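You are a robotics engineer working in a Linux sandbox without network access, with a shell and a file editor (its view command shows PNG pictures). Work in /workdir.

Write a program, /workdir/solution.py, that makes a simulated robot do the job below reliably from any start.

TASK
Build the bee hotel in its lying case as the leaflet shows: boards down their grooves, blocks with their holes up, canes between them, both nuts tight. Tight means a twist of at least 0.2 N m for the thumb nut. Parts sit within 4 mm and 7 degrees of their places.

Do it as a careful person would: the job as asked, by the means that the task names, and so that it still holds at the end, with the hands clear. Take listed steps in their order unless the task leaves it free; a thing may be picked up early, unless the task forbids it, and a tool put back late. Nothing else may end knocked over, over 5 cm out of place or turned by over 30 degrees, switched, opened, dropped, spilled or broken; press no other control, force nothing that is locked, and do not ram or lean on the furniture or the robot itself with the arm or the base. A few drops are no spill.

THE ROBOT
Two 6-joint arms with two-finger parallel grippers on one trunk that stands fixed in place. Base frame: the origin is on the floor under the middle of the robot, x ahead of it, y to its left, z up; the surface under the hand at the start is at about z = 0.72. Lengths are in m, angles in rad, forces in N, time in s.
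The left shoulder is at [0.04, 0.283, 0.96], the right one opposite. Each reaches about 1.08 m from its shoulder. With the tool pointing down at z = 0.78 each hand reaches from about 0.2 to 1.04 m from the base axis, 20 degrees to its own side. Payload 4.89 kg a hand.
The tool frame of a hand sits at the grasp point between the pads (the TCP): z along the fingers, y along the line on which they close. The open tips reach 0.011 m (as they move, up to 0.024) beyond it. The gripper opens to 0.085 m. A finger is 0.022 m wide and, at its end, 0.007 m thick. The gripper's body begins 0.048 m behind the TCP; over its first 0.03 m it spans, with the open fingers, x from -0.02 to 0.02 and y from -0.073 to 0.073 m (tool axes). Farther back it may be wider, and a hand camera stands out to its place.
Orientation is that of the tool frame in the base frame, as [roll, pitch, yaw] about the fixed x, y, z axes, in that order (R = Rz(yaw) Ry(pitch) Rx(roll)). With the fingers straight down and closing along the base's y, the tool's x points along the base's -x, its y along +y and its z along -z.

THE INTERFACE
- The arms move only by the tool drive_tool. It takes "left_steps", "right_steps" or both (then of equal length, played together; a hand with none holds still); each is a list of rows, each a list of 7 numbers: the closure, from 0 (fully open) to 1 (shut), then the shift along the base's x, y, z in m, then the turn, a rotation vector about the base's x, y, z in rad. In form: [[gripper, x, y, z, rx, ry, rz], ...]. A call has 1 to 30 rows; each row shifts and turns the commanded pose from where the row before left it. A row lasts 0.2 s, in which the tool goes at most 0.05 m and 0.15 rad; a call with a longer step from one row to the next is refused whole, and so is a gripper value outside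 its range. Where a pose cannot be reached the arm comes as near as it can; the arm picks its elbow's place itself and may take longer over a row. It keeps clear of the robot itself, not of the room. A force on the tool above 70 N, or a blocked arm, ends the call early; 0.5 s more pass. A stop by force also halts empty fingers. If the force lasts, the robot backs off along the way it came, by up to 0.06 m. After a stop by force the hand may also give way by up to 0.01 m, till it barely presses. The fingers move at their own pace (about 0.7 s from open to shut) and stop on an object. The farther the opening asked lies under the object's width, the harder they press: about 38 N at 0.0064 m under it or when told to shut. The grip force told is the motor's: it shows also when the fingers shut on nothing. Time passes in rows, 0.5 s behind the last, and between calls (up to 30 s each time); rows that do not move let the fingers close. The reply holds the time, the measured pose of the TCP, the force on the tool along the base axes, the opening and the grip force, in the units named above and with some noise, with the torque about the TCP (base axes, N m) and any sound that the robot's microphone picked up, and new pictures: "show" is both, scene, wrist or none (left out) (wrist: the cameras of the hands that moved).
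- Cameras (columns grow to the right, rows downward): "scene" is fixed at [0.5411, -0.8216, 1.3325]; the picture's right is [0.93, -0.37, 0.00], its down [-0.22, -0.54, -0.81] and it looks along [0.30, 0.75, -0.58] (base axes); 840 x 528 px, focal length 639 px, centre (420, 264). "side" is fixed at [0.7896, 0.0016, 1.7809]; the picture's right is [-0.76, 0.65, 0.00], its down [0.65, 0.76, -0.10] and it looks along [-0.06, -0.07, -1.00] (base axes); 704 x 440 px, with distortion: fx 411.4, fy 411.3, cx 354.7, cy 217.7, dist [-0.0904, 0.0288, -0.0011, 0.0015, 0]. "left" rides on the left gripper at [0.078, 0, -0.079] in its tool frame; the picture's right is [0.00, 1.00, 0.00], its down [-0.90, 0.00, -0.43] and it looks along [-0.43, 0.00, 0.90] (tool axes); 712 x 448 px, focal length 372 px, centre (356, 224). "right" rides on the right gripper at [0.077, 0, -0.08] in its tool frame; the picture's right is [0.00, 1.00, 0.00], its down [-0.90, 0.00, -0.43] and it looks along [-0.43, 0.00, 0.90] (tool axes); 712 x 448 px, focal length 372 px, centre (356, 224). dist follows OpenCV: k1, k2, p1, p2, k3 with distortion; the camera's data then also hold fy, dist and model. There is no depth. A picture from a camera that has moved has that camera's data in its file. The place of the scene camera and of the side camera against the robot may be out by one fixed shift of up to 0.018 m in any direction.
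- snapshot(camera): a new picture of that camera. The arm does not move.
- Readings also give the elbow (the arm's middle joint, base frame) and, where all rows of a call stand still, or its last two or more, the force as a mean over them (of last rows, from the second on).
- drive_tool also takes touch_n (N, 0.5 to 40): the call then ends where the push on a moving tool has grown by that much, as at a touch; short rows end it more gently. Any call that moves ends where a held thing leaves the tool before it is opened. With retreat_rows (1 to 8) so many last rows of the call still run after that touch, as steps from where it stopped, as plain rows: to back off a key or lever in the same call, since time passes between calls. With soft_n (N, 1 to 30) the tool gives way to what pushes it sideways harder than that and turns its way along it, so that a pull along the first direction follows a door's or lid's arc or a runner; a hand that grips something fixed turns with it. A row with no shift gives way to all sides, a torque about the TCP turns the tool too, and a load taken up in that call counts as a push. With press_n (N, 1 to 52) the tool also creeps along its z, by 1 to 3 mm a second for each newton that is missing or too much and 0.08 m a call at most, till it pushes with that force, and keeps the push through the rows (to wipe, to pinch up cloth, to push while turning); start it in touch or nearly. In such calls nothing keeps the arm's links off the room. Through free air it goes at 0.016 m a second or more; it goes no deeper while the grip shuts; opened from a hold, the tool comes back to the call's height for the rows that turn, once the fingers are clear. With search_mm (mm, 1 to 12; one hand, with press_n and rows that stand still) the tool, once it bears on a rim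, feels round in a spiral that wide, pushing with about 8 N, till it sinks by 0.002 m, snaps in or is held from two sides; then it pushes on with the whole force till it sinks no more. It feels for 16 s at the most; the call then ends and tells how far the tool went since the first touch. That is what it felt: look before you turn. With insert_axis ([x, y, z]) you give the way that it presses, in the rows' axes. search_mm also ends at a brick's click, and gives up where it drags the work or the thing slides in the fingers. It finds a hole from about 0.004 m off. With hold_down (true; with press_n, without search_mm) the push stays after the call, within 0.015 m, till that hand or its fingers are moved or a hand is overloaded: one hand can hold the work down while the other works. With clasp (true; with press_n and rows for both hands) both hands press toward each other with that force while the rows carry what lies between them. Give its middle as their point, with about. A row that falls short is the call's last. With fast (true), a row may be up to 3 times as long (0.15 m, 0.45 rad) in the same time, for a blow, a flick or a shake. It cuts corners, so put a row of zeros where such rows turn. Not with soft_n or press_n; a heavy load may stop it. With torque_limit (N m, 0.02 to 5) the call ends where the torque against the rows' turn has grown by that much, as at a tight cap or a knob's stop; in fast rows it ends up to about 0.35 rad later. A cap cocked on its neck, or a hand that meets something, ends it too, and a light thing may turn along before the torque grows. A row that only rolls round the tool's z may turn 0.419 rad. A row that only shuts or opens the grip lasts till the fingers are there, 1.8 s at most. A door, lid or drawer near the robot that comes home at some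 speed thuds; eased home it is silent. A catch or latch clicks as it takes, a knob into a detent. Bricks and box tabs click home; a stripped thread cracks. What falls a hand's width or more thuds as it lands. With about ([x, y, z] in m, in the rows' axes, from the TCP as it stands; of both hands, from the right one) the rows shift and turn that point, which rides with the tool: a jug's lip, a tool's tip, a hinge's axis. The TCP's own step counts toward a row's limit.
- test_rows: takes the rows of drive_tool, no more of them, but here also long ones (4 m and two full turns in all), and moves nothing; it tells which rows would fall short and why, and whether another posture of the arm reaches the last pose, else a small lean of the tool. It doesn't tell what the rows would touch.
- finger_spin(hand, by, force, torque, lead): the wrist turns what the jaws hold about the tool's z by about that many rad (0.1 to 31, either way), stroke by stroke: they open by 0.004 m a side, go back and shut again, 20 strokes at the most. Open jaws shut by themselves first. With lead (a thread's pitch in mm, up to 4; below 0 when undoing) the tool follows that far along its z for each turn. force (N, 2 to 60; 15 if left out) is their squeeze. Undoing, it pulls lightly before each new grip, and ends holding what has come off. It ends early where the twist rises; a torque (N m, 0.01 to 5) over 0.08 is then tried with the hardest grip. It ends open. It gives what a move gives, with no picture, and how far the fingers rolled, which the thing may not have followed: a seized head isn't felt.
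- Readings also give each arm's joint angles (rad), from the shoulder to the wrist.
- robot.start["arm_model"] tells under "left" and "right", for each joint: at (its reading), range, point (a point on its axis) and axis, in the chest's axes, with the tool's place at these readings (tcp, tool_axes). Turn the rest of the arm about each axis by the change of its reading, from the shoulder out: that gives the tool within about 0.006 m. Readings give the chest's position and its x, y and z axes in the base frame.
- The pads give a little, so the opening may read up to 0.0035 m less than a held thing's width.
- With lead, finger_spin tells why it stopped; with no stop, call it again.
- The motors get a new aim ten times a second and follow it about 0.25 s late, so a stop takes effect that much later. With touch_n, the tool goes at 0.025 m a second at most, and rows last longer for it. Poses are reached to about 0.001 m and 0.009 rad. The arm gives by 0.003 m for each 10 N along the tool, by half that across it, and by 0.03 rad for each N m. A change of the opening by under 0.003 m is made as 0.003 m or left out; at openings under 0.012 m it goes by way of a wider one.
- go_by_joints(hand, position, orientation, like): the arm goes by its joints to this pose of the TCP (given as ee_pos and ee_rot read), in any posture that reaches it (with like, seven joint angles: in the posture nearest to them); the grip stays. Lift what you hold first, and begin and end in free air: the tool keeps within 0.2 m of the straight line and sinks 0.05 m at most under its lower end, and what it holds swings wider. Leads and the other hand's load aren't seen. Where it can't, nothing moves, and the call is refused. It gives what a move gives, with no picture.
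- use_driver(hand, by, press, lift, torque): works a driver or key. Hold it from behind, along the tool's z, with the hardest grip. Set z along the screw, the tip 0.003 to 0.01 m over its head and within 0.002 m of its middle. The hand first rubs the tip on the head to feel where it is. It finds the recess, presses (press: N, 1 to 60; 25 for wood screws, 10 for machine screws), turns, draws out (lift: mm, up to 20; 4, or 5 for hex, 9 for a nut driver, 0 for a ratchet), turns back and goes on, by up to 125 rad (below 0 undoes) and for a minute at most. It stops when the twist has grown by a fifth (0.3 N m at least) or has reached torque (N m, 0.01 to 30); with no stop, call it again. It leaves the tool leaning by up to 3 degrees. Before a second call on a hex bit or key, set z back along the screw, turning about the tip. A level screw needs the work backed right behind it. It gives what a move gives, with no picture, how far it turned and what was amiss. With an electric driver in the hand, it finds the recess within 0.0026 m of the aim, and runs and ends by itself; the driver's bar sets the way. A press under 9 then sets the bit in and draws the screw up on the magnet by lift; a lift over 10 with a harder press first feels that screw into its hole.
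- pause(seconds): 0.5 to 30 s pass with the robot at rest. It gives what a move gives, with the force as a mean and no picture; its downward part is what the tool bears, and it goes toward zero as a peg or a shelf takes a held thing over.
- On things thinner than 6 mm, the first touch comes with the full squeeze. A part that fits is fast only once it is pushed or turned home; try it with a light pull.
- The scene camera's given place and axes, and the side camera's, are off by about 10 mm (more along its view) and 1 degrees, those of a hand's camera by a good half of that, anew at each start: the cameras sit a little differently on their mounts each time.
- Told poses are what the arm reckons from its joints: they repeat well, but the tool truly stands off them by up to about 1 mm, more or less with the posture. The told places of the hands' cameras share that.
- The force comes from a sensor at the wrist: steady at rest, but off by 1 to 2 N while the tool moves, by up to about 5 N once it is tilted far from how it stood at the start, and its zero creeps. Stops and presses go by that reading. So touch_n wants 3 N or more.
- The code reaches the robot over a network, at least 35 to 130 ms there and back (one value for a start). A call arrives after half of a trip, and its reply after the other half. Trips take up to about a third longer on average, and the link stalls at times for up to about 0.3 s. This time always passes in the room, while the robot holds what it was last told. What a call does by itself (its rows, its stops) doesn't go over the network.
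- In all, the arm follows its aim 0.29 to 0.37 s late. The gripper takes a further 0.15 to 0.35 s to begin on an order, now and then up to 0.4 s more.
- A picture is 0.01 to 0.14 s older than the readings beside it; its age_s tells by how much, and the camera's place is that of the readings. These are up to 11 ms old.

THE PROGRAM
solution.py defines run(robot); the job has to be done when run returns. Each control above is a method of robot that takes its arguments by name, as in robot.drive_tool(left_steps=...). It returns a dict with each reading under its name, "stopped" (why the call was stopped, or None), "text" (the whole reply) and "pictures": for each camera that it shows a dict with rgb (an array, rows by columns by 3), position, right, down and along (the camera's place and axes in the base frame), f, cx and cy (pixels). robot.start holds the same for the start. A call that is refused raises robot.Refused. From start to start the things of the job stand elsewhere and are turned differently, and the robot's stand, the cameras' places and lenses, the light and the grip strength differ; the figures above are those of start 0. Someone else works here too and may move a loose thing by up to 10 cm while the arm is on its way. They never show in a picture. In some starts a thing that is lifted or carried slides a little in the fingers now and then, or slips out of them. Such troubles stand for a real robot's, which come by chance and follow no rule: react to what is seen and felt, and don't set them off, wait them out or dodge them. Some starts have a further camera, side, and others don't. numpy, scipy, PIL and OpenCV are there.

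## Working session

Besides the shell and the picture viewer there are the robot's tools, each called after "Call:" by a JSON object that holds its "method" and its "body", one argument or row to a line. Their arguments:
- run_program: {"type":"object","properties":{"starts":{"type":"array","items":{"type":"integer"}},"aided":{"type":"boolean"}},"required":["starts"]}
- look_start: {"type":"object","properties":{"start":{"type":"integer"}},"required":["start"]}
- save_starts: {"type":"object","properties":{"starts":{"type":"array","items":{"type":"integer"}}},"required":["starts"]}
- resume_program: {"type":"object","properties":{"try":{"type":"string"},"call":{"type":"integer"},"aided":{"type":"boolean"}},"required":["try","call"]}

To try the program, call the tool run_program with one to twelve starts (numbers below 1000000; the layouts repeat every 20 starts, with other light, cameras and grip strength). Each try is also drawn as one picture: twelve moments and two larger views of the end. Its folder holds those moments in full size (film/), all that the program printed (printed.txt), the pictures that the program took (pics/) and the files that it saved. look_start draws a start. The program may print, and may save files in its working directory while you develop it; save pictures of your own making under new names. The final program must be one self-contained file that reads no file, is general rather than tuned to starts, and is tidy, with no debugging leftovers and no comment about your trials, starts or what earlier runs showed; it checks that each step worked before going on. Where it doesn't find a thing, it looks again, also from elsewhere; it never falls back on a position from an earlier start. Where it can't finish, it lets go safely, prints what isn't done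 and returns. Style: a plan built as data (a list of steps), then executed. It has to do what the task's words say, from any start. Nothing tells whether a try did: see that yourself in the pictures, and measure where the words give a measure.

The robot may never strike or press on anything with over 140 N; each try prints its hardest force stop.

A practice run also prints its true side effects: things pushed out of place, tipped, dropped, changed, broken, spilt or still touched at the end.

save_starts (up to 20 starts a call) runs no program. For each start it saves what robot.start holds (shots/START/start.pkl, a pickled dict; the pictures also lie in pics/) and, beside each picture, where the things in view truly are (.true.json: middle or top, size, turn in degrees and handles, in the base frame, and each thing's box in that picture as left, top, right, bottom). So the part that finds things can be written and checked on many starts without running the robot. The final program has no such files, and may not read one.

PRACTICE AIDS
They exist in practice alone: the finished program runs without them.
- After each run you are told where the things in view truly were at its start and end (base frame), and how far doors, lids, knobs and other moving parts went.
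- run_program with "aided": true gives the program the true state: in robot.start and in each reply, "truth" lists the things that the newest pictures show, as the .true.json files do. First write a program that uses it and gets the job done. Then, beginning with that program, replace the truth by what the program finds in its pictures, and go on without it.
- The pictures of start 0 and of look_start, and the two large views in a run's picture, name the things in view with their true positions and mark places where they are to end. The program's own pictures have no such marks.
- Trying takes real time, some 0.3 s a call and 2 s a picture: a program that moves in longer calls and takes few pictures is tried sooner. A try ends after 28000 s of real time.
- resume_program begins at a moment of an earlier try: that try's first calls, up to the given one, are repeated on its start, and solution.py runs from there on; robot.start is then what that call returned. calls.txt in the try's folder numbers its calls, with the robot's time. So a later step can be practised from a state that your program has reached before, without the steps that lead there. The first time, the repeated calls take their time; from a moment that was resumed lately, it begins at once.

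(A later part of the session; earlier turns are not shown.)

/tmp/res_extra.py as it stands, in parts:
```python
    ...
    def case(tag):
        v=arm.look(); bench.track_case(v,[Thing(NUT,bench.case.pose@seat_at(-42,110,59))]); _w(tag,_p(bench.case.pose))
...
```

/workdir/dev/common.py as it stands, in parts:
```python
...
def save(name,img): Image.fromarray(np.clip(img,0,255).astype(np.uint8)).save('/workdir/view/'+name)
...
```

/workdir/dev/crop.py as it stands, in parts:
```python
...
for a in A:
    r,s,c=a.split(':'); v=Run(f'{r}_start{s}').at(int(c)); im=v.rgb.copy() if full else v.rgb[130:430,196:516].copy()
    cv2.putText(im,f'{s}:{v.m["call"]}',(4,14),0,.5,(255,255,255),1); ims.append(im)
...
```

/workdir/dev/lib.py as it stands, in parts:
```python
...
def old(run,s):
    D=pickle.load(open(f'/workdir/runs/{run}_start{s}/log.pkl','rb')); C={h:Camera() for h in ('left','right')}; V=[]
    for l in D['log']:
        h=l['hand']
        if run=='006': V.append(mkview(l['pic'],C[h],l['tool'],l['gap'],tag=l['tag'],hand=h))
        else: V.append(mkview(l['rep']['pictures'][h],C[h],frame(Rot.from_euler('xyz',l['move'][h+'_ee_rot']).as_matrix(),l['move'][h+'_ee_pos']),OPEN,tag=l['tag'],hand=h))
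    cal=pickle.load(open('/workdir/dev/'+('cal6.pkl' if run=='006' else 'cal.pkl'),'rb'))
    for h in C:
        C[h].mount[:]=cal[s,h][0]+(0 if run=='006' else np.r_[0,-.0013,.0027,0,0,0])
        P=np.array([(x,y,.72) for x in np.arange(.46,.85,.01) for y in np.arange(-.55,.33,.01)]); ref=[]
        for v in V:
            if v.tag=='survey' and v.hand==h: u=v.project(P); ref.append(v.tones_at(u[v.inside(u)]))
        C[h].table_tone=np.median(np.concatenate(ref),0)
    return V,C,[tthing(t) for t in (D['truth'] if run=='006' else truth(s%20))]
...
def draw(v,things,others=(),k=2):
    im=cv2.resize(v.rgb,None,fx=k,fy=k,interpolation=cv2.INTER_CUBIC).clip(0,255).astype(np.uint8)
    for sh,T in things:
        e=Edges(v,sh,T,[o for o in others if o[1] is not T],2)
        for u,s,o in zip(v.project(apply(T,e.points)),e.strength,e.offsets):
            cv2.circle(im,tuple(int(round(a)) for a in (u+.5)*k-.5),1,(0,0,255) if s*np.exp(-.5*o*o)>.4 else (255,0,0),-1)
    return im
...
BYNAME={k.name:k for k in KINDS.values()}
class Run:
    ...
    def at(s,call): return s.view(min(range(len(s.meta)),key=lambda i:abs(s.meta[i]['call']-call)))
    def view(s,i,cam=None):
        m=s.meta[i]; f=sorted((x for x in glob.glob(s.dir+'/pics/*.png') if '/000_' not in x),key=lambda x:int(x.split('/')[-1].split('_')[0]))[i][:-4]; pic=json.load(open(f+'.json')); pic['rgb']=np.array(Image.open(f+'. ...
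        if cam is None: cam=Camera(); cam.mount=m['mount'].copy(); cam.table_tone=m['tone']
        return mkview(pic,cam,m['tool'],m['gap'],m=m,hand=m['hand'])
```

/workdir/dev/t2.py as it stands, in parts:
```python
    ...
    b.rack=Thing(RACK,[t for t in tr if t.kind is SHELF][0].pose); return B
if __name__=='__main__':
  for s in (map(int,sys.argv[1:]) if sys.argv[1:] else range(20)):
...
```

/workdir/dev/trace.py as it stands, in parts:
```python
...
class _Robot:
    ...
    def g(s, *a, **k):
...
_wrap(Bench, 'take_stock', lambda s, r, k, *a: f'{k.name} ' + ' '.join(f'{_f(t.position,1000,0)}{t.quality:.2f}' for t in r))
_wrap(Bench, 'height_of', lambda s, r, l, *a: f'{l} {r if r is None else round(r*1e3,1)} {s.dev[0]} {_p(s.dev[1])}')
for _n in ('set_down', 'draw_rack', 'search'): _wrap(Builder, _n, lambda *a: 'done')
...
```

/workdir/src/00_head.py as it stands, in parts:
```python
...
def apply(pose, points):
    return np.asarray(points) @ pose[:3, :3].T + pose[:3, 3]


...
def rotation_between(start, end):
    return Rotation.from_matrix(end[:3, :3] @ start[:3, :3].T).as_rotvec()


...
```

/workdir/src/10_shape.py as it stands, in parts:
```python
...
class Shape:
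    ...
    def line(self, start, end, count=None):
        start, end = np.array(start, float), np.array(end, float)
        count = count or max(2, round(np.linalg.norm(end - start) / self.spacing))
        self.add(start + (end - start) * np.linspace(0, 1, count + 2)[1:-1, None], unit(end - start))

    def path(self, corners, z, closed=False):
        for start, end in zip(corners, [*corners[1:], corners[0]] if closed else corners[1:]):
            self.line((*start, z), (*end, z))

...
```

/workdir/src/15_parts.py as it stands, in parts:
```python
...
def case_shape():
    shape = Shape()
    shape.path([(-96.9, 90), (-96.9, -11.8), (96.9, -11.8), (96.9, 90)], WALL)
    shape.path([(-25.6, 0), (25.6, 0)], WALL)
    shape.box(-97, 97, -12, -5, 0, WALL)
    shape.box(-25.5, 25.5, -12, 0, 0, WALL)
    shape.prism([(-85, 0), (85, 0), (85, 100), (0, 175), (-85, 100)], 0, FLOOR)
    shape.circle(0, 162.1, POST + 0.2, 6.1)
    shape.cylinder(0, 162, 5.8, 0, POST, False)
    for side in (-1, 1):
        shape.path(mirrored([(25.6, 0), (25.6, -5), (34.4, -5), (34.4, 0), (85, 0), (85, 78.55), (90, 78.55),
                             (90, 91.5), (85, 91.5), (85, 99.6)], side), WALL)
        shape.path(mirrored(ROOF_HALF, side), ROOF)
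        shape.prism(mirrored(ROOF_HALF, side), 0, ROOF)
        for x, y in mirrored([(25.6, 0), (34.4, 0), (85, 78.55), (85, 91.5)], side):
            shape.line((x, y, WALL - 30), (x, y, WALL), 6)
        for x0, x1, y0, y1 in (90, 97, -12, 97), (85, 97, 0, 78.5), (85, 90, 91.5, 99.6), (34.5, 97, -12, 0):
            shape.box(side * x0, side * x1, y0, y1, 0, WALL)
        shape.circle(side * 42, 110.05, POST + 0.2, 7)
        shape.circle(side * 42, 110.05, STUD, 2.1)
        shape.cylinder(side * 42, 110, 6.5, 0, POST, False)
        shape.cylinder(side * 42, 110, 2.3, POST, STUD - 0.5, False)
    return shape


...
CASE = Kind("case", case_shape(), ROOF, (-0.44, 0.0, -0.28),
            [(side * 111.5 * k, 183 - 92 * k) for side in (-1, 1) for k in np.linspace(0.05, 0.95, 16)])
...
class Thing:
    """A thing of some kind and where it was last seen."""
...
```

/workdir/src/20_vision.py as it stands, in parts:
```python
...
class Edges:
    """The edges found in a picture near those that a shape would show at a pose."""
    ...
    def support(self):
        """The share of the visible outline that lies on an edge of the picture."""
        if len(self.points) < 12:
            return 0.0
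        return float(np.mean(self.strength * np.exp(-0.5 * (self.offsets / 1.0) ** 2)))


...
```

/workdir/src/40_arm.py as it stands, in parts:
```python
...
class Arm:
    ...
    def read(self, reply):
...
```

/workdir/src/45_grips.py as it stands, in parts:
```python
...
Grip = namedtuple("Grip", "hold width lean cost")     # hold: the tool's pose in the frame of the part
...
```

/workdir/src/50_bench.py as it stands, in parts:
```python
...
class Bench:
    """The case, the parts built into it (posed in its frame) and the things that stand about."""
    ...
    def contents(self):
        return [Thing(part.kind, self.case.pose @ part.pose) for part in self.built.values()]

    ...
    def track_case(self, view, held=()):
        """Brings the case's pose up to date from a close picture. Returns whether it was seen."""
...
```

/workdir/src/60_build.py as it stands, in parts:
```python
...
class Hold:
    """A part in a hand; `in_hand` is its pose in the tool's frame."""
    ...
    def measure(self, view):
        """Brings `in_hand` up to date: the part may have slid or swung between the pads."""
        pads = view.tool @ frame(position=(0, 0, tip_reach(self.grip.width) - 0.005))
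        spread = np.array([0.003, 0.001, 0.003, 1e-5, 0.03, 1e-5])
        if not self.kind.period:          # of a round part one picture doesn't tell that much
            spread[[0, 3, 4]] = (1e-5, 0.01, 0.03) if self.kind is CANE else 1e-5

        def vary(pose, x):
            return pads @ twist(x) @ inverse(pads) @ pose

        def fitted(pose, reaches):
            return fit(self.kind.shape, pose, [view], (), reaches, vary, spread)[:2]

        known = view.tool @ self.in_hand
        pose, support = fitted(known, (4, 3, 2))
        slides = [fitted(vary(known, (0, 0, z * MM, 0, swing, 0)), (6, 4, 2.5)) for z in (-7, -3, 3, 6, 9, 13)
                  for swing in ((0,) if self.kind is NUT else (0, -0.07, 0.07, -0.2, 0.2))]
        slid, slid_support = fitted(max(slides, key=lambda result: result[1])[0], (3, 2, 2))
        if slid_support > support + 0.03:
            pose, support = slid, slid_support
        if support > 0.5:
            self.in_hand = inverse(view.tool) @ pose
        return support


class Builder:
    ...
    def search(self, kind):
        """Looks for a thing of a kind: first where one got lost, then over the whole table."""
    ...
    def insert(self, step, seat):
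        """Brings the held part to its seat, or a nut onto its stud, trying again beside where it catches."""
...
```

View /workdir/view/a.png

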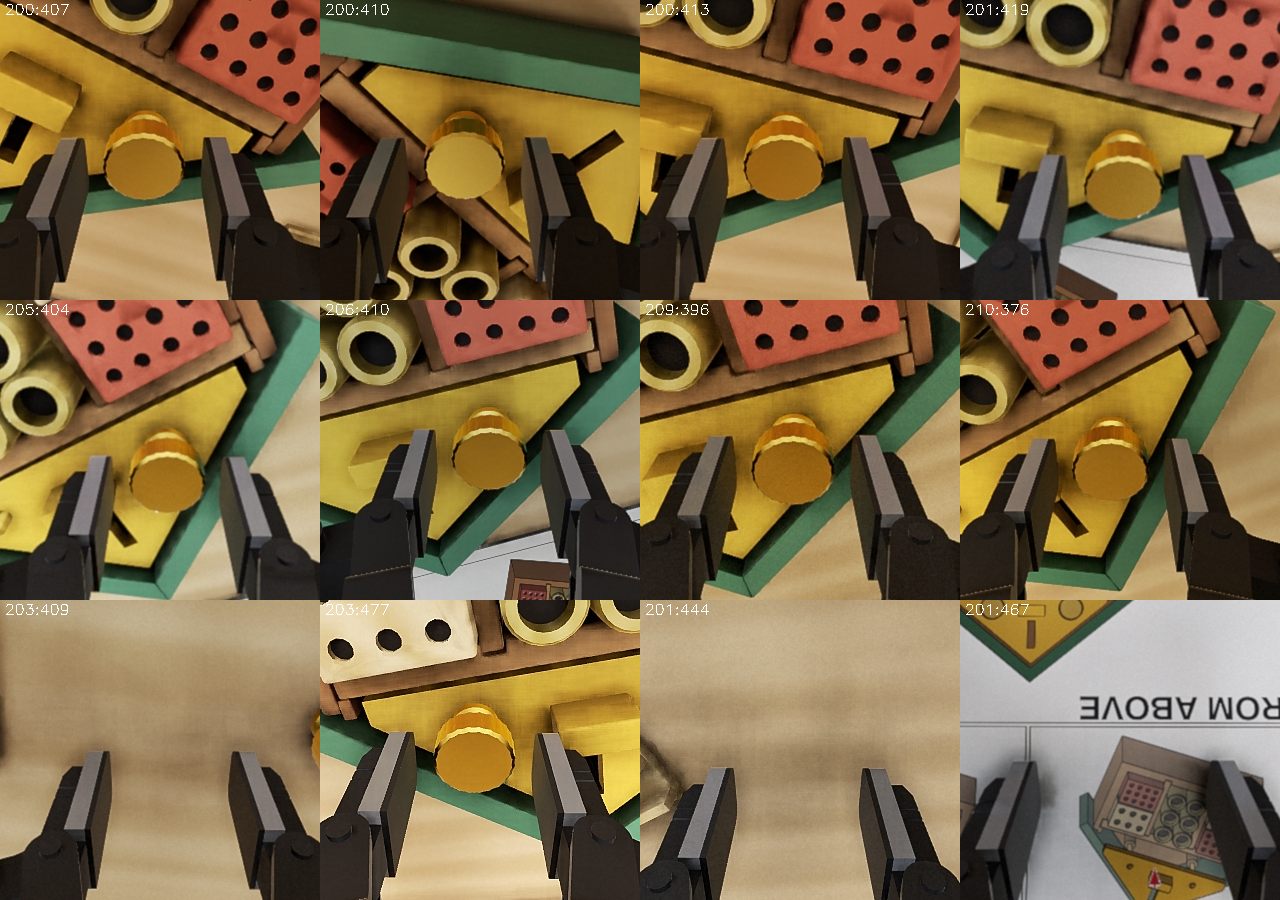

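```bash
cd /workdir && sed -i 's/{s.dev\[0\]}/{[float(x) for x in s.dev[0]]}/' dev/trace.py; dev/lg 015 204 55 104 200
```

```text
[55 131.8] l n7 (715.6 -163.7 830.4) e (0.3 1.9 0.2) (0 -5 3) F (-0.2 -0.1 0.1) Mz 0.02 g12.0/21 part (-1.8 85.7 65.2)(5 -0 3) 
[56 131.8] feel_out hand q0.67 (1.5 -0.2 -4.8)(0 -13 -0) case q0.87 (632.2 -191.5 720.2)(0 -0 -1503) part (0.4 85.4 64.4)(5 -19 3)
[57 134.5] l n8 to5 (715.4 -164.4 820.0) e (-0.4 1.1 -0.6) (-2 -4 2) F (-0.2 0.3 0.4) Mz -0.01 g12.0/20 part (-1.0 84.9 53.4)(3 -3 2) 
[58 137.4] l n11 to10 (715.5 -164.3 778.8) e (-0.3 1.2 0.2) (-4 -4 2) F (-0.6 0.4 2.6) Mz 0.01 g12.0/21 part (-1.0 85.0 12.3)(3 -5 2) 
[59 138.7] l n5 to5 (715.4 -164.2 778.9) e (-0.4 1.3 7.3) (-4 -4 2) F (-0.8 0.3 1.5) Mz -0.03 g12.0/21 part (-1.1 84.9 12.4)(3 -5 2) @4 TOUCH
[60 140.4] l n5 to12 (716.2 -165.1 778.9) e (0.4 0.4 7.3) (0 2 1) F (-1.3 1.1 2.0) Mz -0.04 g12.0/20 part (-0.4 85.4 12.3)(-2 0 1) @5 TOUCH
[61 143.3] l n11 (715.1 -164.0 839.6) e (-1.1 1.1 -1.0) (2 2 2) F (-0.2 -0.1 -0.1) Mz -0.03 g12.0/20 part (-1.6 84.3 72.9)(-4 2 3) 
[62 144.2] l n1 (714.5 -164.8 837.3) e (-1.3 0.7 -0.3) (2 2 -7) F (-0.2 -0.3 0.3) Mz -0.01 g12.0/20 part (-0.9 83.6 70.6)(-2 2 -7) 
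[63 146.0] l n6 (714.7 -164.6 830.8) e (-1.1 0.9 -0.8) (2 2 -5) F (-0.2 -0.2 0.5) Mz 0.01 g12.0/20 part (-1.1 83.8 64.1)(-2 2 -5) 
[64 146.0] feel_out hand q0.71 (1.8 -0.1 -5.1)(0 -22 -0) case q0.87 (631.0 -192.2 720.1)(0 -0 -1500) part (0.5 85.0 64.9)(-3 -9 -9)
[65 148.8] l n8 to5 (714.7 -165.3 820.0) e (0.2 1.0 -0.2) (4 1 -5) F (0.9 0.3 0.6) Mz 0.09 g12.0/20 part (-1.2 85.1 53.7)(-1 5 -5) 
[66 151.6] l n11 to10 (715.0 -164.8 779.0) e (0.5 1.5 0.8) (0 2 -8) F (-0.3 0.5 2.0) Mz 0.00 g12.0/21 part (-1.5 85.4 12.8)(-2 1 -8) 
[67 152.9] l n5 to5 (715.1 -164.9 778.8) e (0.6 1.4 7.6) (0 2 -7) F (-0.3 -0.4 0.8) Mz 0.02 g12.0/21 part (-1.3 85.5 12.6)(-2 1 -7) @3 TOUCH
[68 154.7] l n6 to12 (714.8 -165.3 778.7) e (0.3 1.0 7.5) (7 -3 0) F (-1.0 0.0 1.4) Mz 0.03 g12.0/20 part (-1.2 85.5 12.4)(3 7 0) @6 TOUCH
[69 157.6] l n11 (714.6 -165.3 840.2) e (-0.2 0.0 -0.1) (1 0 0) F (-0.2 0.0 -0.2) Mz -0.02 g12.0/21 part (-1.3 85.3 73.8)(3 8 0) 
[70 158.4] l n1 (714.6 -167.0 837.0) e (0.0 0.6 -0.2) (2 2 2) F (-0.5 0.0 0.0) Mz -0.01 g12.0/20 part (0.6 85.0 70.7)(-2 3 2) 
[71 160.5] l n7 (714.8 -167.0 831.1) e (0.2 0.6 -0.1) (2 2 2) F (-0.5 -0.1 0.2) Mz 0.02 g12.0/21 part (0.6 85.2 64.8)(-2 3 2) 
[72 160.5] feel_out hand q0.70 (1.9 -0.0 -5.2)(0 -32 -0) case q0.86 (630.4 -192.2 720.1)(0 -0 -1502) part (2.5 85.7 65.3)(-3 -10 5)
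[73 163.2] l n8 to5 (714.0 -166.3 820.6) e (0.0 1.5 0.5) (-10 -1 5) F (0.9 1.8 1.8) Mz -0.01 g12.0/20 part (0.3 85.3 54.7)(0 -10 5) 
[74 166.2] l n11 to10 (713.7 -165.6 779.1) e (-0.2 0.9 1.0) (-3 -1 3) F (-0.2 -0.9 2.9) Mz 0.00 g12.0/20 part (-0.7 85.0 13.1)(0 -3 3) 
[75 167.6] l n5 to5 (713.9 -165.4 778.6) e (0.0 1.1 7.5) (-2 2 3) F (-0.3 0.2 1.9) Mz -0.03 g12.0/20 part (-1.0 85.1 12.5)(-2 -2 3) @4 TOUCH
[76 169.6] l n6 to12 (713.9 -165.5 778.6) e (0.0 1.0 7.5) (-3 0 3) F (-0.4 -0.4 0.6) Mz -0.01 g12.0/20 part (-0.8 85.1 12.6)(-1 -3 3) @6 TOUCH
[77 172.5] l n11 (713.9 -165.2 840.0) e (0.0 0.3 -0.0) (-0 -0 -0) F (-0.3 0.1 -0.4) Mz 0.00 g12.0/21 part (-1.1 85.1 74.0)(-1 -3 3) 
[78 173.3] l n1 (713.9 -165.1 836.7) e (0.1 0.1 -0.4) (-3 2 -5) F (-0.7 0.0 0.0) Mz -0.01 g12.0/21 part (-1.2 84.9 70.7)(-2 -3 -5) 
[79 175.2] l n6 (713.8 -165.1 831.3) e (0.0 0.1 0.2) (-3 -1 -5) F (-0.3 0.0 0.3) Mz 0.00 g12.0/20 part (-1.2 84.9 65.3)(0 -3 -5) 
[80 175.2] feel_out hand q0.77 (1.5 -1.1 -0.7)(-0 -30 -0) case q0.87 (629.9 -193.7 720.2)(-0 -0 -1498) part (-0.6 84.5 60.7)(-1 -3 -8)
[81 177.5] l n6 to5 (714.4 -163.8 824.2) e (0.2 1.9 -0.6) (-1 -1 -9) F (-0.3 -0.8 0.4) Mz 0.00 g12.0/21 part (-3.1 85.2 53.5)(0 -1 -9) 
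[82 180.4] l n11 to10 (714.0 -164.8 781.9) e (-0.3 2.2 -0.9) (-1 2 -8) F (-0.4 0.0 0.3) Mz 0.02 g12.0/21 part (-2.2 84.6 11.2)(-2 -1 -8) 
[83 182.3] l n5 to5 (714.2 -164.9 778.6) e (-0.1 2.1 2.8) (-3 -0 -9) F (-0.1 -0.2 0.6) Mz -0.02 g12.0/20 part (-2.0 84.9 7.9)(0 -3 -9) @5 TOUCH
[84 183.9] l n1 (714.1 -165.0 778.6) e (-0.1 -0.1 0.0) (7 -5 9) F (-0.6 0.0 0.8) Mz 0.00 g18.4/0 
[85 185.4] l n4 (713.9 -164.8 808.5) e (-0.3 0.1 -0.1) (7 -5 9) F (-0.1 -0.1 0.1) Mz -0.02 g18.4/0 
[86 186.3] l n1 (714.0 -164.8 829.9) e (-0.2 0.1 -0.3) (7 -5 9) F (-0.4 -0.6 0.1) Mz 0.00 g18.4/0 
[87 187.3] l n2 (714.0 -164.8 829.9) e (-0.2 0.1 -0.3) (7 -5 9) F (-0.5 -0.5 0.0) Mz 0.00 g18.4/0 
[88 187.3] height_of shelf 0.3 [np.float64(0.79), np.float64(0.73), np.float64(0.63), np.float64(0.52), np.float64(0.46), np.float64(0.4), np.float64(0.39), np.float64(0.29), np.float64(0.3), np.float
[89 190.8] l n12 (863.6 118.3 851.8) e (-0.5 1.1 -0.2) (2 6 -4) F (-0.6 -0.3 0.3) Mz 0.00 g38.4/0 
[90 190.8] track divider True q0.87 (861.1 122.9 725.0)(0 0 -1287)
[91 192.7] l n5 (863.2 118.2 804.7) e (0.4 1.1 -0.1) (2 6 -7) F (-0.8 0.0 0.7) Mz -0.01 g24.4/0 
[92 194.9] l n8 to5 (862.5 117.5 776.7) e (-0.3 0.4 -0.1) (-4 -2 1) F (-0.4 0.0 0.5) Mz 0.00 g24.4/0 
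[93 194.9] track divider True q0.74 (861.1 123.0 725.0)(0 0 -1282)
[94 196.4] l n1 (862.5 117.4 776.6) e (-0.3 1.4 -0.2) (-4 -2 1) F (-0.7 0.1 0.4) Mz 0.00 g8.0/25 
[95 197.9] l n4 (862.4 117.5 806.6) e (-0.4 1.5 -0.2) (-4 -2 1) F (-0.5 -0.1 -0.7) Mz 0.00 g8.0/25 part (-299.3 252.6 34.8)(0 0 214) 
[96 199.0] l n2 (862.8 117.4 851.4) e (-0.0 1.4 -0.6) (-4 -2 1) F (-0.8 0.1 0.2) Mz -0.02 g8.0/26 part (-299.2 253.0 79.6)(0 0 214) 
[96 199.0] fetch ==== left divider: left lean 0
[97 202.4] l n14 (672.6 -158.8 856.9) e (-0.3 1.3 -1.2) (-3 -5 6) F (-0.5 0.0 0.1) Mz 0.00 g8.0/25 part (-31.1 39.6 85.0)(1 -6 1576) 
[98 202.4] feel_out hand q0.77 (2.5 0.1 -7.8)(0 3 -0) case q0.89 (629.9 -193.6 720.2)(-0 -0 -1500) part (-31.4 36.3 92.5)(1 -7 1575)
[99 204.2] l n4 (675.5 -160.2 834.8) e (-0.2 0.2 -0.3) (-3 -7 3) F (-1.0 0.2 0.5) Mz 0.01 g8.0/25 part (-30.0 39.6 70.7)(2 -8 1574) 
[100 206.1] l n6 (675.2 -160.2 829.8) e (-0.5 0.2 0.7) (-3 -7 3) F (-0.7 0.0 0.3) Mz -0.01 g8.0/25 part (-30.0 39.3 65.7)(2 -8 1574) 
[101 206.1] feel_out hand q0.76 (2.6 0.1 -8.2)(0 0 -0) case q0.87 (629.9 -193.4 719.9)(-0 -0 -1500) part (-30.0 39.1 65.8)(3 -9 1574)
[102 208.4] l n9 to5 (675.5 -159.6 825.5) e (-0.3 0.5 8.0) (4 -1 2) F (-0.7 -0.1 -0.4) Mz -0.01 g8.0/25 part (-30.7 39.3 62.0)(4 2 1573) @7 TOUCH
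[103 209.5] l n2 (676.2 -160.1 837.9) e (0.7 -0.5 0.4) (0 -0 -0) F (-0.6 0.3 -0.4) Mz -0.01 g8.0/25 part (-30.1 40.0 74.4)(4 2 1573) 
[104 210.3] l n1 (675.5 -161.0 834.8) e (-0.3 -0.9 0.3) (4 -1 2) F (-0.7 0.1 0.3) Mz 0.00 g8.0/25 part (-29.3 39.2 71.3)(4 2 1573) 
```

```bash
cd /workdir && dev/lg 015 203 76 100 200; echo; dev/lg 015 201 97 104 250
```

```text
[76 169.3] l n3 (642.8 -76.8 843.0) e (-0.2 -0.5 -0.5) (2 -4 -2) F (-0.6 -0.1 0.9) Mz 0.01 g8.0/21 part (-29.6 39.5 70.5)(2 4 -1572) 
[77 171.5] l n7 (643.2 -76.6 837.2) e (0.2 -0.3 -0.3) (2 -4 -2) F (-0.6 -0.7 0.3) Mz 0.01 g8.0/21 part (-29.8 39.9 64.7)(2 4 -1572) 
[78 171.5] feel_out hand q0.86 (-0.9 0.4 0.5)(0 -10 -0) case q0.90 (599.1 -107.2 720.2)(-0 -0 -1544) part (-29.9 39.9 65.3)(1 4 -1573)
[79 174.5] l n9 to5 (642.5 -77.2 826.5) e (-0.4 -0.8 0.1) (2 -1 -3) F (-0.9 -0.9 1.2) Mz 0.00 g8.0/21 part (-29.3 39.2 54.1)(-1 2 -1574) 
[80 176.5] l n11 to10 (643.9 -76.8 811.9) e (1.0 -0.4 27.5) (1 0 -1) F (2.0 -0.3 1.6) Mz 0.03 g8.0/21 part (-29.6 40.5 39.5)(-1 0 -1571) @7 TOUCH
[81 178.5] l n6 (642.0 -76.8 846.3) e (-1.9 0.0 -0.1) (1 2 -2) F (-0.6 -0.4 -0.3) Mz 0.01 g8.0/20 part (-29.7 38.5 73.9)(-3 -0 -1574) 
[82 179.4] l n1 (641.4 -76.6 844.0) e (-1.5 -0.2 0.6) (2 2 -3) F (-0.6 0.1 0.0) Mz 0.00 g8.0/21 part (-30.0 37.9 71.6)(-3 -0 -1574) 
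[83 181.4] l n6 (641.3 -76.4 838.2) e (-1.6 0.0 0.8) (2 2 -3) F (-0.1 -0.2 0.0) Mz 0.01 g8.0/21 part (-30.2 37.8 65.8)(-3 -0 -1574) 
[84 181.4] TROUBLE feel_out the case is not to be seen
[85 184.0] l n2 (641.3 -76.3 849.0) e (0.1 -0.3 -0.5) (2 2 -3) F (-0.4 -0.4 -0.6) Mz 0.00 g8.0/21 part (-30.3 32.2 79.5)(-169 -166 -1567) 
[86 187.1] l n11 (500.3 209.4 849.8) e (0.1 -0.1 -0.8) (0 5 2) F (-1.0 -0.9 -0.8) Mz 0.02 g8.0/21 part (-319.7 -90.5 79.2)(-4 -3 -1596) 
[88 191.2] l n15 to5 (500.7 209.2 779.4) e (1.4 -0.4 -1.4) (1 5 2) F (-1.0 -0.7 -0.3) Mz 0.02 g8.0/21 part (-319.4 -89.2 10.4)(-5 -4 -1596) 
[89 194.2] l n16 to3 (500.7 209.1 768.8) e (1.4 -0.5 6.0) (1 5 2) F (-0.6 -0.8 1.1) Mz 0.01 g8.0/20 part (-319.3 -89.2 -0.2)(-5 -4 -1596) @12 TOUCH
[90 195.6] l n1 (500.7 209.1 768.8) e (0.0 0.0 0.0) (0 0 0) F (-0.8 -0.9 0.6) Mz 0.02 g14.1/0 
[91 197.2] l n4 (500.4 209.2 799.2) e (-0.3 0.1 0.4) (0 -0 0) F (-1.1 0.1 0.1) Mz -0.01 g14.1/0 
[92 198.4] l n2 (500.2 209.5 830.1) e (-0.5 0.4 -0.1) (0 -0 0) F (-0.9 -0.1 -0.3) Mz -0.01 g14.1/0 
[92 198.4] set_down done
[93 199.8] l n1 (500.3 209.5 830.1) e (-0.4 0.4 -0.1) (0 -0 0) F (-0.8 0.0 -0.5) Mz 0.00 g20.1/0 
[94 201.7] l n5 (506.3 209.7 851.9) e (0.3 -0.3 -0.0) (1 -4 2) F (-1.1 -0.1 -0.3) Mz 0.01 g38.0/0 
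[95 201.7] track divider True q0.95 (500.4 210.1 720.0)(0 0 1)
[96 203.7] l n5 (506.1 210.4 799.4) e (-0.3 0.3 -0.4) (1 -4 0) F (-0.3 0.2 0.3) Mz 0.02 g23.9/0 
[97 206.1] l n8 to5 (506.3 209.0 772.1) e (-0.1 -1.1 0.3) (1 -4 0) F (-1.2 -0.4 -0.4) Mz 0.01 g23.9/0 
[98 206.1] track divider True q0.86 (500.4 209.9 720.0)(0 0 0)
[99 207.7] l n1 (506.3 209.0 772.2) e (-0.1 -0.3 -0.2) (1 -4 0) F (-0.9 -0.4 -0.3) Mz 0.01 g8.0/20 
[100 209.3] l n4 (506.0 209.1 801.8) e (-0.4 -0.2 -0.6) (1 -4 0) F (-0.7 -0.5 0.1) Mz -0.01 g8.0/21 part (-318.9 -90.3 29.5)(0 1 1545) 

[97 205.4] l n6 (806.7 -79.0 836.9) e (-0.5 -0.5 0.2) (-1 1 -3) F (0.2 -0.3 0.2) Mz -0.01 g7.9/40 part (-29.4 38.9 65.2)(-2 -0 1568) 
[98 205.4] feel_out hand q0.82 (1.9 -0.1 -1.2)(-0 -104 0) case q0.91 (758.6 -105.9 720.2)(-0 0 -1624) part (-29.2 43.0 65.8)(68 -72 1568)
[99 208.3] l n9 to5 (805.6 -76.6 828.8) e (-1.9 1.8 4.3) (2 -2 -2) F (1.0 -0.9 1.1) Mz -0.02 g7.9/40 part (-31.8 37.6 58.3)(2 0 1568) @9 TOUCH
[100 209.7] l n3 (805.1 -76.0 844.1) e (-0.5 0.6 -0.4) (-1 -5 0) F (0.2 -0.3 -0.1) Mz -0.01 g7.9/40 part (-32.4 37.3 73.5)(6 -5 1568) 
[101 210.6] l n1 (805.1 -76.0 844.0) e (-3.7 2.5 2.5) (0 -7 -2) F (0.4 -0.1 0.3) Mz -0.01 g7.9/39 part (-32.4 37.3 73.4)(6 -5 1568) left hand out of reach, approached as far as the arm can: row 1 (row 1: joint 3 at its end (1 is at the shoulder); sho
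[101 210.6] TROUBLE insert the left hand did not get there (None)
[102 211.8] l n2 (796.6 -71.9 850.5) e (0.3 0.1 -0.1) (0 0 0) F (0.0 -0.4 0.1) Mz -0.02 g7.9/40 part (-36.0 28.6 79.9)(6 -5 1568) 
[103 214.8] l n11 (506.4 26.4 850.8) e (-0.4 0.2 0.3) (-2 -0 -2) F (0.9 0.2 0.1) Mz 0.01 g7.9/40 part (-122.1 -265.9 80.2)(-1 -2 1099) 
```

```bash
cd /workdir && cat > dev/ov.py <<'E'
# ov.py RUN:START:CALL ... -> view/a.png, whole pictures with the held part (as known AFTER the next picture unless -n) and the case drawn
import sys; sys.path.insert(0,'/workdir/dev')
from lib import *
A=[a for a in sys.argv[1:] if a[0]!='-']; ims=[]
for a in A:
    r,s,c=a.split(':'); R=Run(f'{r}_start{s}'); v=R.at(int(c)); m=v.m; th=[]
    if m['held']:
        h=Hold(None,BYNAME[m['held'][0]],Grip(*m['held'][3]),m['held'][1])
        if '-n' not in sys.argv: print(a,'measure',round(h.measure(v),2),(h.in_hand@h.grip.hold)[:3,3]*1e3)
        th.append((h.kind.shape,v.tool@h.in_hand))
    b=Bench(); b.case=Thing(CASE,m['case']); b.built={k:Thing(BYNAME[t[0]],t[1]) for k,t in m['built'].items()}
    if '-n' not in sys.argv: print(' case',b.track_case(v,[Thing(h.kind,th[0][1])] if th else []),round(b.case.quality,2))
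    th.append(b.case.solid)
    im=draw(v,th,th+[t.solid for t in b.contents()],1); cv2.putText(im,f'{s}:{m["call"]}',(4,14),0,.5,(255,255,255),1); ims.append(im)
while len(ims)%2: ims.append(0*ims[0])
Image.fromarray(np.vstack([np.hstack(ims[i:i+2]) for i in range(0,len(ims),2)])).save('/workdir/view/a.png')
E
python dev/ov.py 015:204:56 015:204:101 015:203:78 015:203:84; grep -h get_bearings runs/015_start*/log.txt | cut -c1-150
```

```text
015:204:56 measure 0.67 [ 1.54  -0.188 -4.797]
 case True 0.87
015:204:101 measure 0.76 [ 2.624  0.12  -8.221]
 case True 0.87
015:203:78 measure 0.86 [-0.881  0.422  0.463]
 case True 0.9
015:203:84 measure 0.72 [-5.964  0.462 -0.129]
 case False 0.0
[  42   81.0] get_bearings sides (-645.0 425.0) mounts (-0.6 0.4 3.3 2.8 -1.7 -0.1) (4.5 3.7 1.5 2.0 5.8 5.3) clay block(1021 -391)0.83 timber block(8
[  42   83.3] get_bearings sides (-640.0 425.0) mounts (1.0 -5.9 1.4 2.7 -3.0 -4.6) (-2.1 -3.1 -1.7 -4.5 7.3 4.1) clay block(931 -422)0.77 clay block(
[  42   82.9] get_bearings sides (-640.0 425.0) mounts (-0.7 -3.6 -2.4 -7.9 0.1 -3.8) (-2.5 5.7 -2.5 15.0 3.4 -5.9) clay block(894 -407)0.92 clay bloc
[  42   84.2] get_bearings sides (-640.0 425.0) mounts (-3.6 -2.6 -4.5 -3.4 -1.2 -2.0) (1.1 3.9 3.3 -10.7 4.0 -12.0) clay block(847 -302)0.93 clay blo
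[  42   82.8] get_bearings sides (-690.0 375.0) mounts (8.2 -1.3 1.7 4.8 -0.3 -7.0) (6.2 7.5 -2.8 7.2 -3.3 9.3) clay block(899 -481)0.91 timber block(
[  42   83.3] get_bearings sides (-595.0 475.0) mounts (-3.6 -5.2 -7.3 -8.4 4.9 -10.4) (5.8 4.9 -4.5 -1.4 -3.1 -5.3) clay block(886 -338)0.76 clay blo
[  42   82.0] get_bearings sides (-595.0 475.0) mounts (-3.0 3.9 -8.2 -3.6 -3.2 -6.0) (6.4 1.1 10.2 -5.4 6.3 -4.1) clay block(895 -330)0.85 clay block
[  42   82.7] get_bearings sides (-645.0 425.0) mounts (2.8 -1.5 -0.9 6.7 -10.3 0.0) (-2.0 -2.9 -2.1 -5.4 0.6 9.4) clay block(961 -433)0.92 timber blo
[  42   84.2] get_bearings sides (-595.0 475.0) mounts (-1.2 -2.3 3.2 3.1 5.6 2.8) (2.3 -0.7 -6.0 -2.7 8.9 3.2) clay block(957 -235)0.86 timber block(
[  42   83.5] get_bearings sides (-690.0 375.0) mounts (1.5 3.7 3.0 0.4 5.1 1.9) (-0.5 6.8 -14.4 -5.6 -4.7 -1.6) clay block(915 -309)0.86 clay block(9
[  42   81.1] get_bearings sides (-595.0 475.0) mounts (3.9 1.7 -6.1 -1.4 -6.1 0.8) (2.2 -3.3 0.6 -6.3 -11.6 1.5) clay block(874 -366)0.87 clay block(
[  42   83.8] get_bearings sides (-620.0 475.0) mounts (1.6 0.4 -8.8 -4.3 1.3 -2.3) (2.5 -6.0 2.7 -9.3 2.4 7.4) clay block(874 -312)0.78 clay block(91
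```

View /workdir/view/a.png

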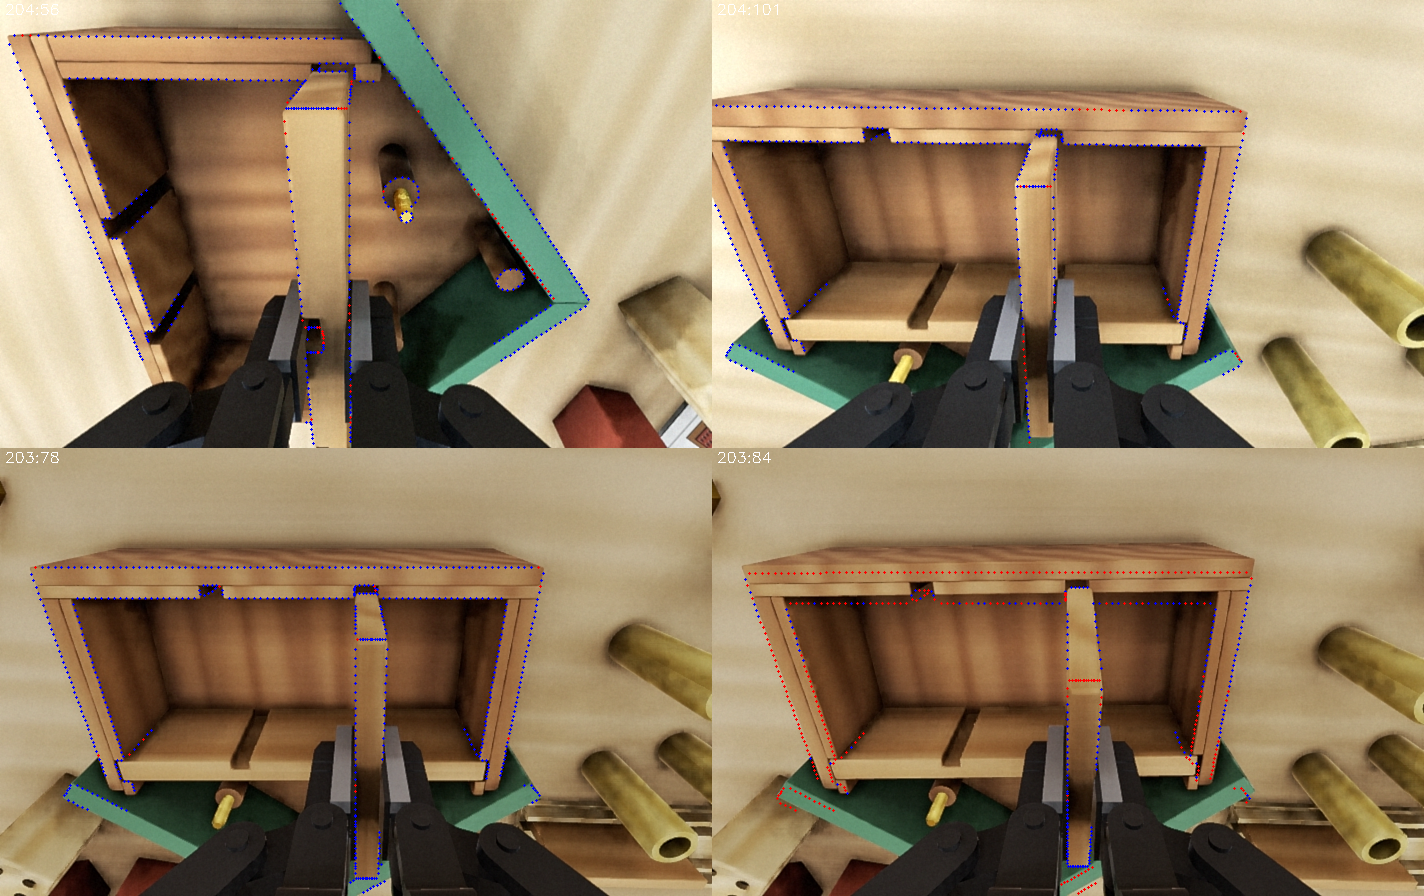

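```bash
cd /workdir && dev/lg 015 201 420 452 170 | grep -v "^\[[0-9 .]*\] [lr] n"; echo; dev/lg 015 211 292 312 170; echo; dev/lg 015 200 592 603 170 | grep -v "^\[[0-9 .]*\] [lr] n[0-9]* ("; grep -h "^\[.*track .* False" -A1 runs/015_start20[3578]/log.txt | cut -c1-120 | head -20
```

```text
[423 751.4] take_stock nut 
[425 756.7] take_stock nut 
[428 765.7] take_stock nut 
[438 782.7] take_stock nut (1058 -94 720)0.66
[438 782.7] search done
[441 790.0] track nut True q0.83 (948.9 308.7 720.0)(0 0 -113)
[444 794.4] take_stock nut 
[444 794.4] track nut False q0.83 (948.9 308.7 720.0)(0 0 -113)
[444 794.4] TROUBLE grasp the nut is not between the fingers
[449 801.1] take_stock nut 
[451 805.8] take_stock nut 

[292 507.8] l n12 (750.5 121.7 885.3) e (-0.1 2.0 0.1) (7 3 3) F (-0.4 0.0 0.1) Mz 0.01 g54.5/0 
[293 507.8] track cane True q0.79 (749.8 120.7 720.0)(0 0 -320)
[294 509.8] l n5 (749.8 120.7 827.9) e (-0.0 0.0 0.4) (5 4 1) F (0.1 0.5 0.6) Mz 0.03 g40.3/0 
[295 512.1] l n8 to5 (750.1 120.3 799.0) e (0.3 -0.4 -0.5) (5 4 1) F (-0.1 0.4 0.7) Mz 0.04 g40.3/0 
[296 512.1] track cane True q0.74 (749.6 120.6 720.0)(0 0 -320)
[297 513.9] l n1 (750.1 120.3 799.2) e (0.3 0.0 0.4) (5 3 1) F (-0.2 0.1 0.6) Mz 0.04 g24.8/29 
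[298 515.4] l n4 (750.2 120.6 829.2) e (0.4 0.3 0.4) (5 4 3) F (-0.4 0.7 0.2) Mz 0.01 g24.8/30 part (-171.5 21.4 29.8)(2 4 1457) 
[299 516.6] l n2 (750.4 120.3 885.0) e (0.6 0.0 0.5) (5 4 3) F (-0.6 0.6 0.2) Mz 0.01 g15.8/0 part (-171.2 21.6 85.6)(2 4 1457) 
[299 516.6] TROUBLE fetch the cane slipped from the fingers
[300 518.5] l n6 (780.1 120.5 900.7) e (0.2 -0.3 0.7) (6 5 2) F (-0.4 0.7 0.1) Mz 0.01 g85.1/0 
[301 518.5] take_stock cane 
[302 523.1] l n18 (738.4 93.7 900.7) e (1.0 0.2 0.7) (2 -7 0) F (-0.1 0.3 0.0) Mz 0.02 g85.1/0 
[303 523.1] take_stock cane 
[305 531.5] l n33 (738.4 147.7 900.6) e (1.0 -0.4 0.6) (-6 4 4) F (0.1 0.4 0.1) Mz 0.03 g85.1/0 
[306 531.5] take_stock cane 
[307 535.5] l n15 (381.4 271.2 1000.0) e (1.4 1.2 0.0) (-7 -5 -0) F (-0.2 0.5 0.3) Mz 0.00 g85.1/0 
[308 539.7] r n17 (840.9 -99.0 1000.4) e (0.9 1.0 0.4) (0 4 -6) F (-0.7 0.2 -0.7) Mz -0.01 g85.1/0 
[310 542.4] r n9 (840.3 -300.2 1000.4) e (0.3 -0.2 0.4) (0 4 -4) F (-0.3 0.2 0.0) Mz -0.02 g85.1/0 
[312 545.2] r n10 (840.0 -560.1 1000.1) e (0.0 -0.1 0.1) (0 4 -6) F (0.1 -0.2 -0.5) Mz 0.00 g85.1/0 

[592 1070.4] r n17 to5 (588.9 -30.5 768.8) e (-0.7 -0.3 -0.1) (6 -3 -4) F (-0.2 -0.1 0.5) Mz -0.01 g25.2/23 part (-41.5 -135.9 11.8)(7 1 2211) 
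[593 1074.0] r n16 to3 (589.0 -30.6 755.7) e (-0.6 -0.4 4.8) (6 -3 -4) F (0.2 0.7 1.1) Mz -0.01 g25.2/23 part (-41.4 -135.8 -1.3)(7 1 2211) @15 TOUCH
[596 1078.3] set_down done
[598 1079.9] track nut True q0.88 (588.1 -30.8 720.0)(0 0 524)
[600 1084.0] r n8 to5 (588.6 -30.2 759.8) e (0.5 0.6 0.4) (-4 -0 5) F (-0.1 -0.4 1.1) Mz -0.01 g42.3/0 
[601 1084.0] track nut True q0.88 (588.6 -30.6 720.0)(0 0 524)
[603 1087.5] TROUBLE fetch the nut slipped from the fingers
[ 409  704.8] track nut False q0.81 (815.8 322.3 720.0)(0 0 104) cpu 0.1
[ 409  704.8] TROUBLE grasp the nut is not between the fingers
--
[ 484 1170.2] track nut False q0.64 (1007.2 3.4 720.0)(0 0 -529) cpu 0.3
[ 484 1170.2] TROUBLE grasp the nut is not where it was
--
[ 488 1181.5] track nut False q0.66 (1024.9 -65.8 720.0)(0 0 287) cpu 0.2
[ 488 1181.5] TROUBLE grasp the nut is not where it was
--
[ 360  598.0] track gable False q0.78 (636.6 -340.4 720.0)(0 0 -132) cpu 0.5
[ 360  598.0] TROUBLE grasp the gable is not between the fingers
--
[ 445  790.4] track nut False q0.64 (1018.8 -213.6 720.0)(0 0 200) cpu 0.2
[ 445  790.4] TROUBLE grasp the nut is not where it was
--
[ 452  808.3] track nut False q0.63 (996.9 81.0 720.0)(0 0 -220) cpu 0.2
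[ 452  808.3] TROUBLE grasp the nut is not where it was
--
[ 488  885.4] track nut False q0.65 (1021.2 -19.8 720.0)(0 0 405) cpu 0.3
[ 488  885.4] TROUBLE grasp the nut is not where it was
```

```bash
cd /workdir && python - <<'E'
import re,glob
for f in sorted(glob.glob('runs/015_start*/log.txt')):
    out=[]; lab=None; first=False
    for l in open(f):
        m=re.search(r'==== (.*?): (\w)',l)
        if m: lab=m.group(1).split()[-1 if 'block' not in m.group(1) else 1][:3]+'.'+m.group(2); prev=None
        m=re.search(r'feel_out hand q([\d.]+) \((\S+) (\S+) (\S+)\)\((\S+) (\S+) (\S+)\)',l)
        if m:
            q,x,y,z,a,b,c=map(float,m.groups()); cur=(x,z,b)
            if prev is None: prev=(0,0,0); k='first'
            else: k='later'
            if abs(z-prev[1])>2.2 or abs(b-prev[2])>35 or q<.6: out.append(f'{l[1:5].strip()}:{lab}/{k[0]} q{q} x{x} z{z} p{b:.0f}')
            prev=cur
    print(f[14:17],'; '.join(out)[:600])
E
```

```text
200 75:div.l/f q0.88 x-0.1 z5.4 p-45; 336:can.l/f q0.75 x-1.5 z0.4 p58; 339:can.l/l q0.76 x-0.4 z0.7 p2; 379:gab.r/f q0.78 x-2.8 z3.6 p76
201 98:div.l/l q0.82 x1.9 z-1.2 p-104; 186:tim.r/f q0.71 x-0.3 z4.5 p20; 207:cla.r/f q0.78 x-0.4 z4.0 p7; 317:can.r/f q0.72 x-1.9 z0.3 p99; 320:can.r/l q0.7 x-0.4 z0.3 p13
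202 427:nut.l/l q0.79 x-0.7 z-9.2 p7; 485:nut.r/l q0.85 x-0.3 z-3.9 p3; 545:nut.r/l q0.83 x0.8 z-6.9 p-4
203 241:can.l/l q0.77 x-1.4 z0.3 p98; 310:can.l/f q0.79 x0.2 z3.6 p5; 333:can.r/f q0.77 x-1.2 z0.5 p78
204 53:she.l/f q0.63 x0.9 z-6.3 p3; 80:she.l/l q0.77 x1.5 z-0.7 p-30; 98:div.l/f q0.77 x2.5 z-7.8 p3; 163:div.l/f q0.77 x2.6 z-8.6 p-21; 231:div.l/f q0.79 x1.8 z-8.4 p-6; 294:div.l/f q0.83 x2.4 z-7.0 p-24; 355:div.l/f q0.82 x3.1 z-7.7 p-26
205 308:can.l/l q0.74 x-1.3 z0.1 p79
206 221:can.l/l q0.76 x-1.8 z-0.1 p102; 381:gab.r/f q0.87 x-0.2 z5.5 p4
207 246:can.l/l q0.77 x-2.1 z-0.2 p74
208 365:can.r/l q0.76 x-1.4 z0.3 p69; 519:nut.r/l q0.78 x0.0 z-9.6 p-5; 563:nut.l/l q0.59 x-0.4 z13.0 p0
209 100:div.l/f q0.87 x0.6 z2.7 p-23; 261:can.l/l q0.77 x-1.7 z-0.3 p98; 279:can.l/l q0.74 x-0.0 z0.0 p5; 299:can.r/f q0.73 x0.1 z0.1 p53; 302:can.r/l q0.76 x1.0 z0.0 p2
210 415:nut.r/l q0.66 x-0.6 z11.5 p4
211 53:she.l/f q0.78 x0.3 z2.3 p45; 99:div.l/f q0.88 x-0.1 z4.3 p-35; 169:cla.r/f q0.81 x0.5 z3.3 p-2
```

```bash
cd /workdir && python - <<'E'
p='src/15_parts.py'; s=open(p).read()
s=s.replace('''    for side in (-1, 1):
        shape.line((side * length / 2, near, 49.8), (side * length / 2, -near, 49.8), round(length / 7))
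        shape.line((side * length / 2, near, 0), (side * length / 2, -near, 0), 5)
''','''    for side in (-1, 1):
        shape.line((side * length / 2, near, 49.8), (side * length / 2, -near, 49.8), round(length / 7))
        shape.line((side * length / 2, near, 0), (side * length / 2, -near, 0), 5)
        shape.line((-length / 2, side * near, 0), (length / 2, side * near, 0), round(length / 4))
''')
open(p,'w').write(s)
E
cat > dev/t8.py <<'E'
import sys; sys.path.insert(0,'/workdir/dev')
from lib import *
from multiprocessing import Pool
def one(name):
    R=Run(name); out=[]; last=None
    for i,m in enumerate(R.meta):
        if not m['held'] or 'feel_out' not in m['by']: 
            if not m['held']: last=None
            continue
        K=BYNAME[m['held'][0]]
        if K.name not in sys.argv[2].replace('_',' '): continue
        v=R.view(i); g=Grip(*m['held'][3])
        if last is None or last.kind is not K: last=Hold(None,K,g,m['held'][1]); n=0
        n+=1
        if n>3: continue
        s0=Edges(v,K.shape,v.tool@last.in_hand,(),2).support(); before=last.in_hand
        q=last.measure(v); d=last.in_hand@g.hold; b=before@g.hold
        pz=lambda T:(apply(T,(0,0,.018))-(0,0,.018))*1e3
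        out.append(f'{name[9:]}:{m["call"]} {K.name[:3]}{n} s0 {s0:.2f} q {q:.2f} {getattr(last,"dev","")} x{pz(d)[0]:.1f} y{pz(d)[1]:.1f} z{pz(d)[2]:.1f} p{rotation_between(np.eye(4),d)[1]*1e3:.0f}'+(' <<' if abs(pz(d)[2]-pz(b)[2])>1.8 or abs(rotation_between(b,d)[1])>.03 else ''))
    return out
if __name__=='__main__':
    names=sorted(x.split('/')[-1] for x in glob.glob(f'/workdir/runs/{sys.argv[1]}*'))
    with Pool(2) as p: L=sum(p.map(one,names),[])
    print(len(L),'measures'); print('\n'.join(l for l in L if '<<' in l or len(sys.argv)>3))
    import re; A=np.array([[float(x) for x in re.search(r'q (\S+).* x(\S+) y(\S+) z(\S+) p(\S+)',l).groups()] for l in L]); print('median',np.median(A,0),'mad',1.48*np.median(abs(A-np.median(A,0)),0),'min q',A[:,0].min())
E
sed -i 's/^        if slid_support > support + 0.03:/        self.dev = f"H0 {support:.2f} H1 {slid_support:.2f}"\n&/' src/60_build.py
time python dev/t8.py 015 shelf,divider; python dev/t8.py 015 cane
```

```text
91 measures
200:75 div1 s0 0.45 q 0.88 H0 0.71 H1 0.88 x-0.9 y-0.1 z5.3 p-45 <<
201:98 div3 s0 0.70 q 0.82 H0 0.72 H1 0.82 x0.1 y-0.1 z-1.3 p-104 <<
203:84 div3 s0 0.48 q 0.71 H0 0.57 H1 0.71 x-2.3 y0.4 z-0.6 p201 <<
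204:53 she1 s0 0.33 q 0.61 H0 0.43 H1 0.61 x-0.1 y-0.7 z-1.0 p-57 <<
204:163 div1 s0 0.42 q 0.73 H0 0.58 H1 0.73 x2.2 y0.1 z-8.6 p-21 <<
205:58 she2 s0 0.67 q 0.80 H0 0.76 H1 0.80 x0.1 y-0.0 z-2.1 p-29 <<
206:53 she1 s0 0.64 q 0.75 H0 0.71 H1 0.75 x1.2 y0.0 z-1.4 p10 <<
209:100 div1 s0 0.52 q 0.87 H0 0.68 H1 0.87 x0.2 y-0.2 z2.7 p-23 <<
211:53 she1 s0 0.57 q 0.78 H0 0.62 H1 0.78 x1.1 y0.2 z2.3 p45 <<
211:99 div1 s0 0.44 q 0.88 H0 0.67 H1 0.88 x-0.7 y0.3 z4.3 p-35 <<
median [ 0.82  0.1   0.    0.   -6.  ] mad [ 0.059  0.592  0.148  0.74  10.36 ] min q 0.61
135 measures
200:336 can1 s0 0.70 q 0.75 H0 0.72 H1 0.75 x-0.5 y0.0 z0.4 p58 <<
200:339 can2 s0 0.72 q 0.76 H0 0.73 H1 0.76 x-0.4 y0.0 z0.7 p2 <<
201:317 can1 s0 0.59 q 0.72 H0 0.68 H1 0.72 x-0.1 y0.1 z0.2 p99 <<
201:320 can2 s0 0.64 q 0.70 H0 0.61 H1 0.70 x-0.1 y0.0 z0.3 p13 <<
203:241 can2 s0 0.72 q 0.77 H0 0.72 H1 0.77 x0.4 y0.4 z0.2 p98 <<
203:310 can1 s0 0.48 q 0.79 H0 0.66 H1 0.79 x0.3 y0.4 z3.6 p5 <<
203:333 can1 s0 0.66 q 0.77 H0 0.69 H1 0.77 x0.2 y0.0 z0.4 p78 <<
205:308 can2 s0 0.69 q 0.74 H0 0.70 H1 0.74 x0.2 y0.2 z0.0 p79 <<
206:221 can2 s0 0.69 q 0.76 H0 0.70 H1 0.76 x-0.0 y0.2 z-0.2 p102 <<
207:246 can2 s0 0.74 q 0.77 H0 0.73 H1 0.77 x-0.8 y-0.0 z-0.2 p74 <<
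208:365 can2 s0 0.71 q 0.76 H0 0.71 H1 0.76 x-0.1 y-0.1 z0.3 p69 <<
209:261 can2 s0 0.73 q 0.77 H0 0.73 H1 0.77 x0.0 y-0.1 z-0.3 p98 <<
209:299 can1 s0 0.61 q 0.73 H0 0.69 H1 0.73 x1.1 y-0.0 z0.0 p53 <<
209:302 can2 s0 0.61 q 0.76 H0 0.69 H1 0.76 x1.0 y-0.1 z0.0 p2 <<
median [0.76 0.   0.1  0.   5.  ] mad [0.03  0.444 0.148 0.444 5.92 ] min q 0.7
real	0m15.711s
user	0m26.477s
sys	0m0.382s
```

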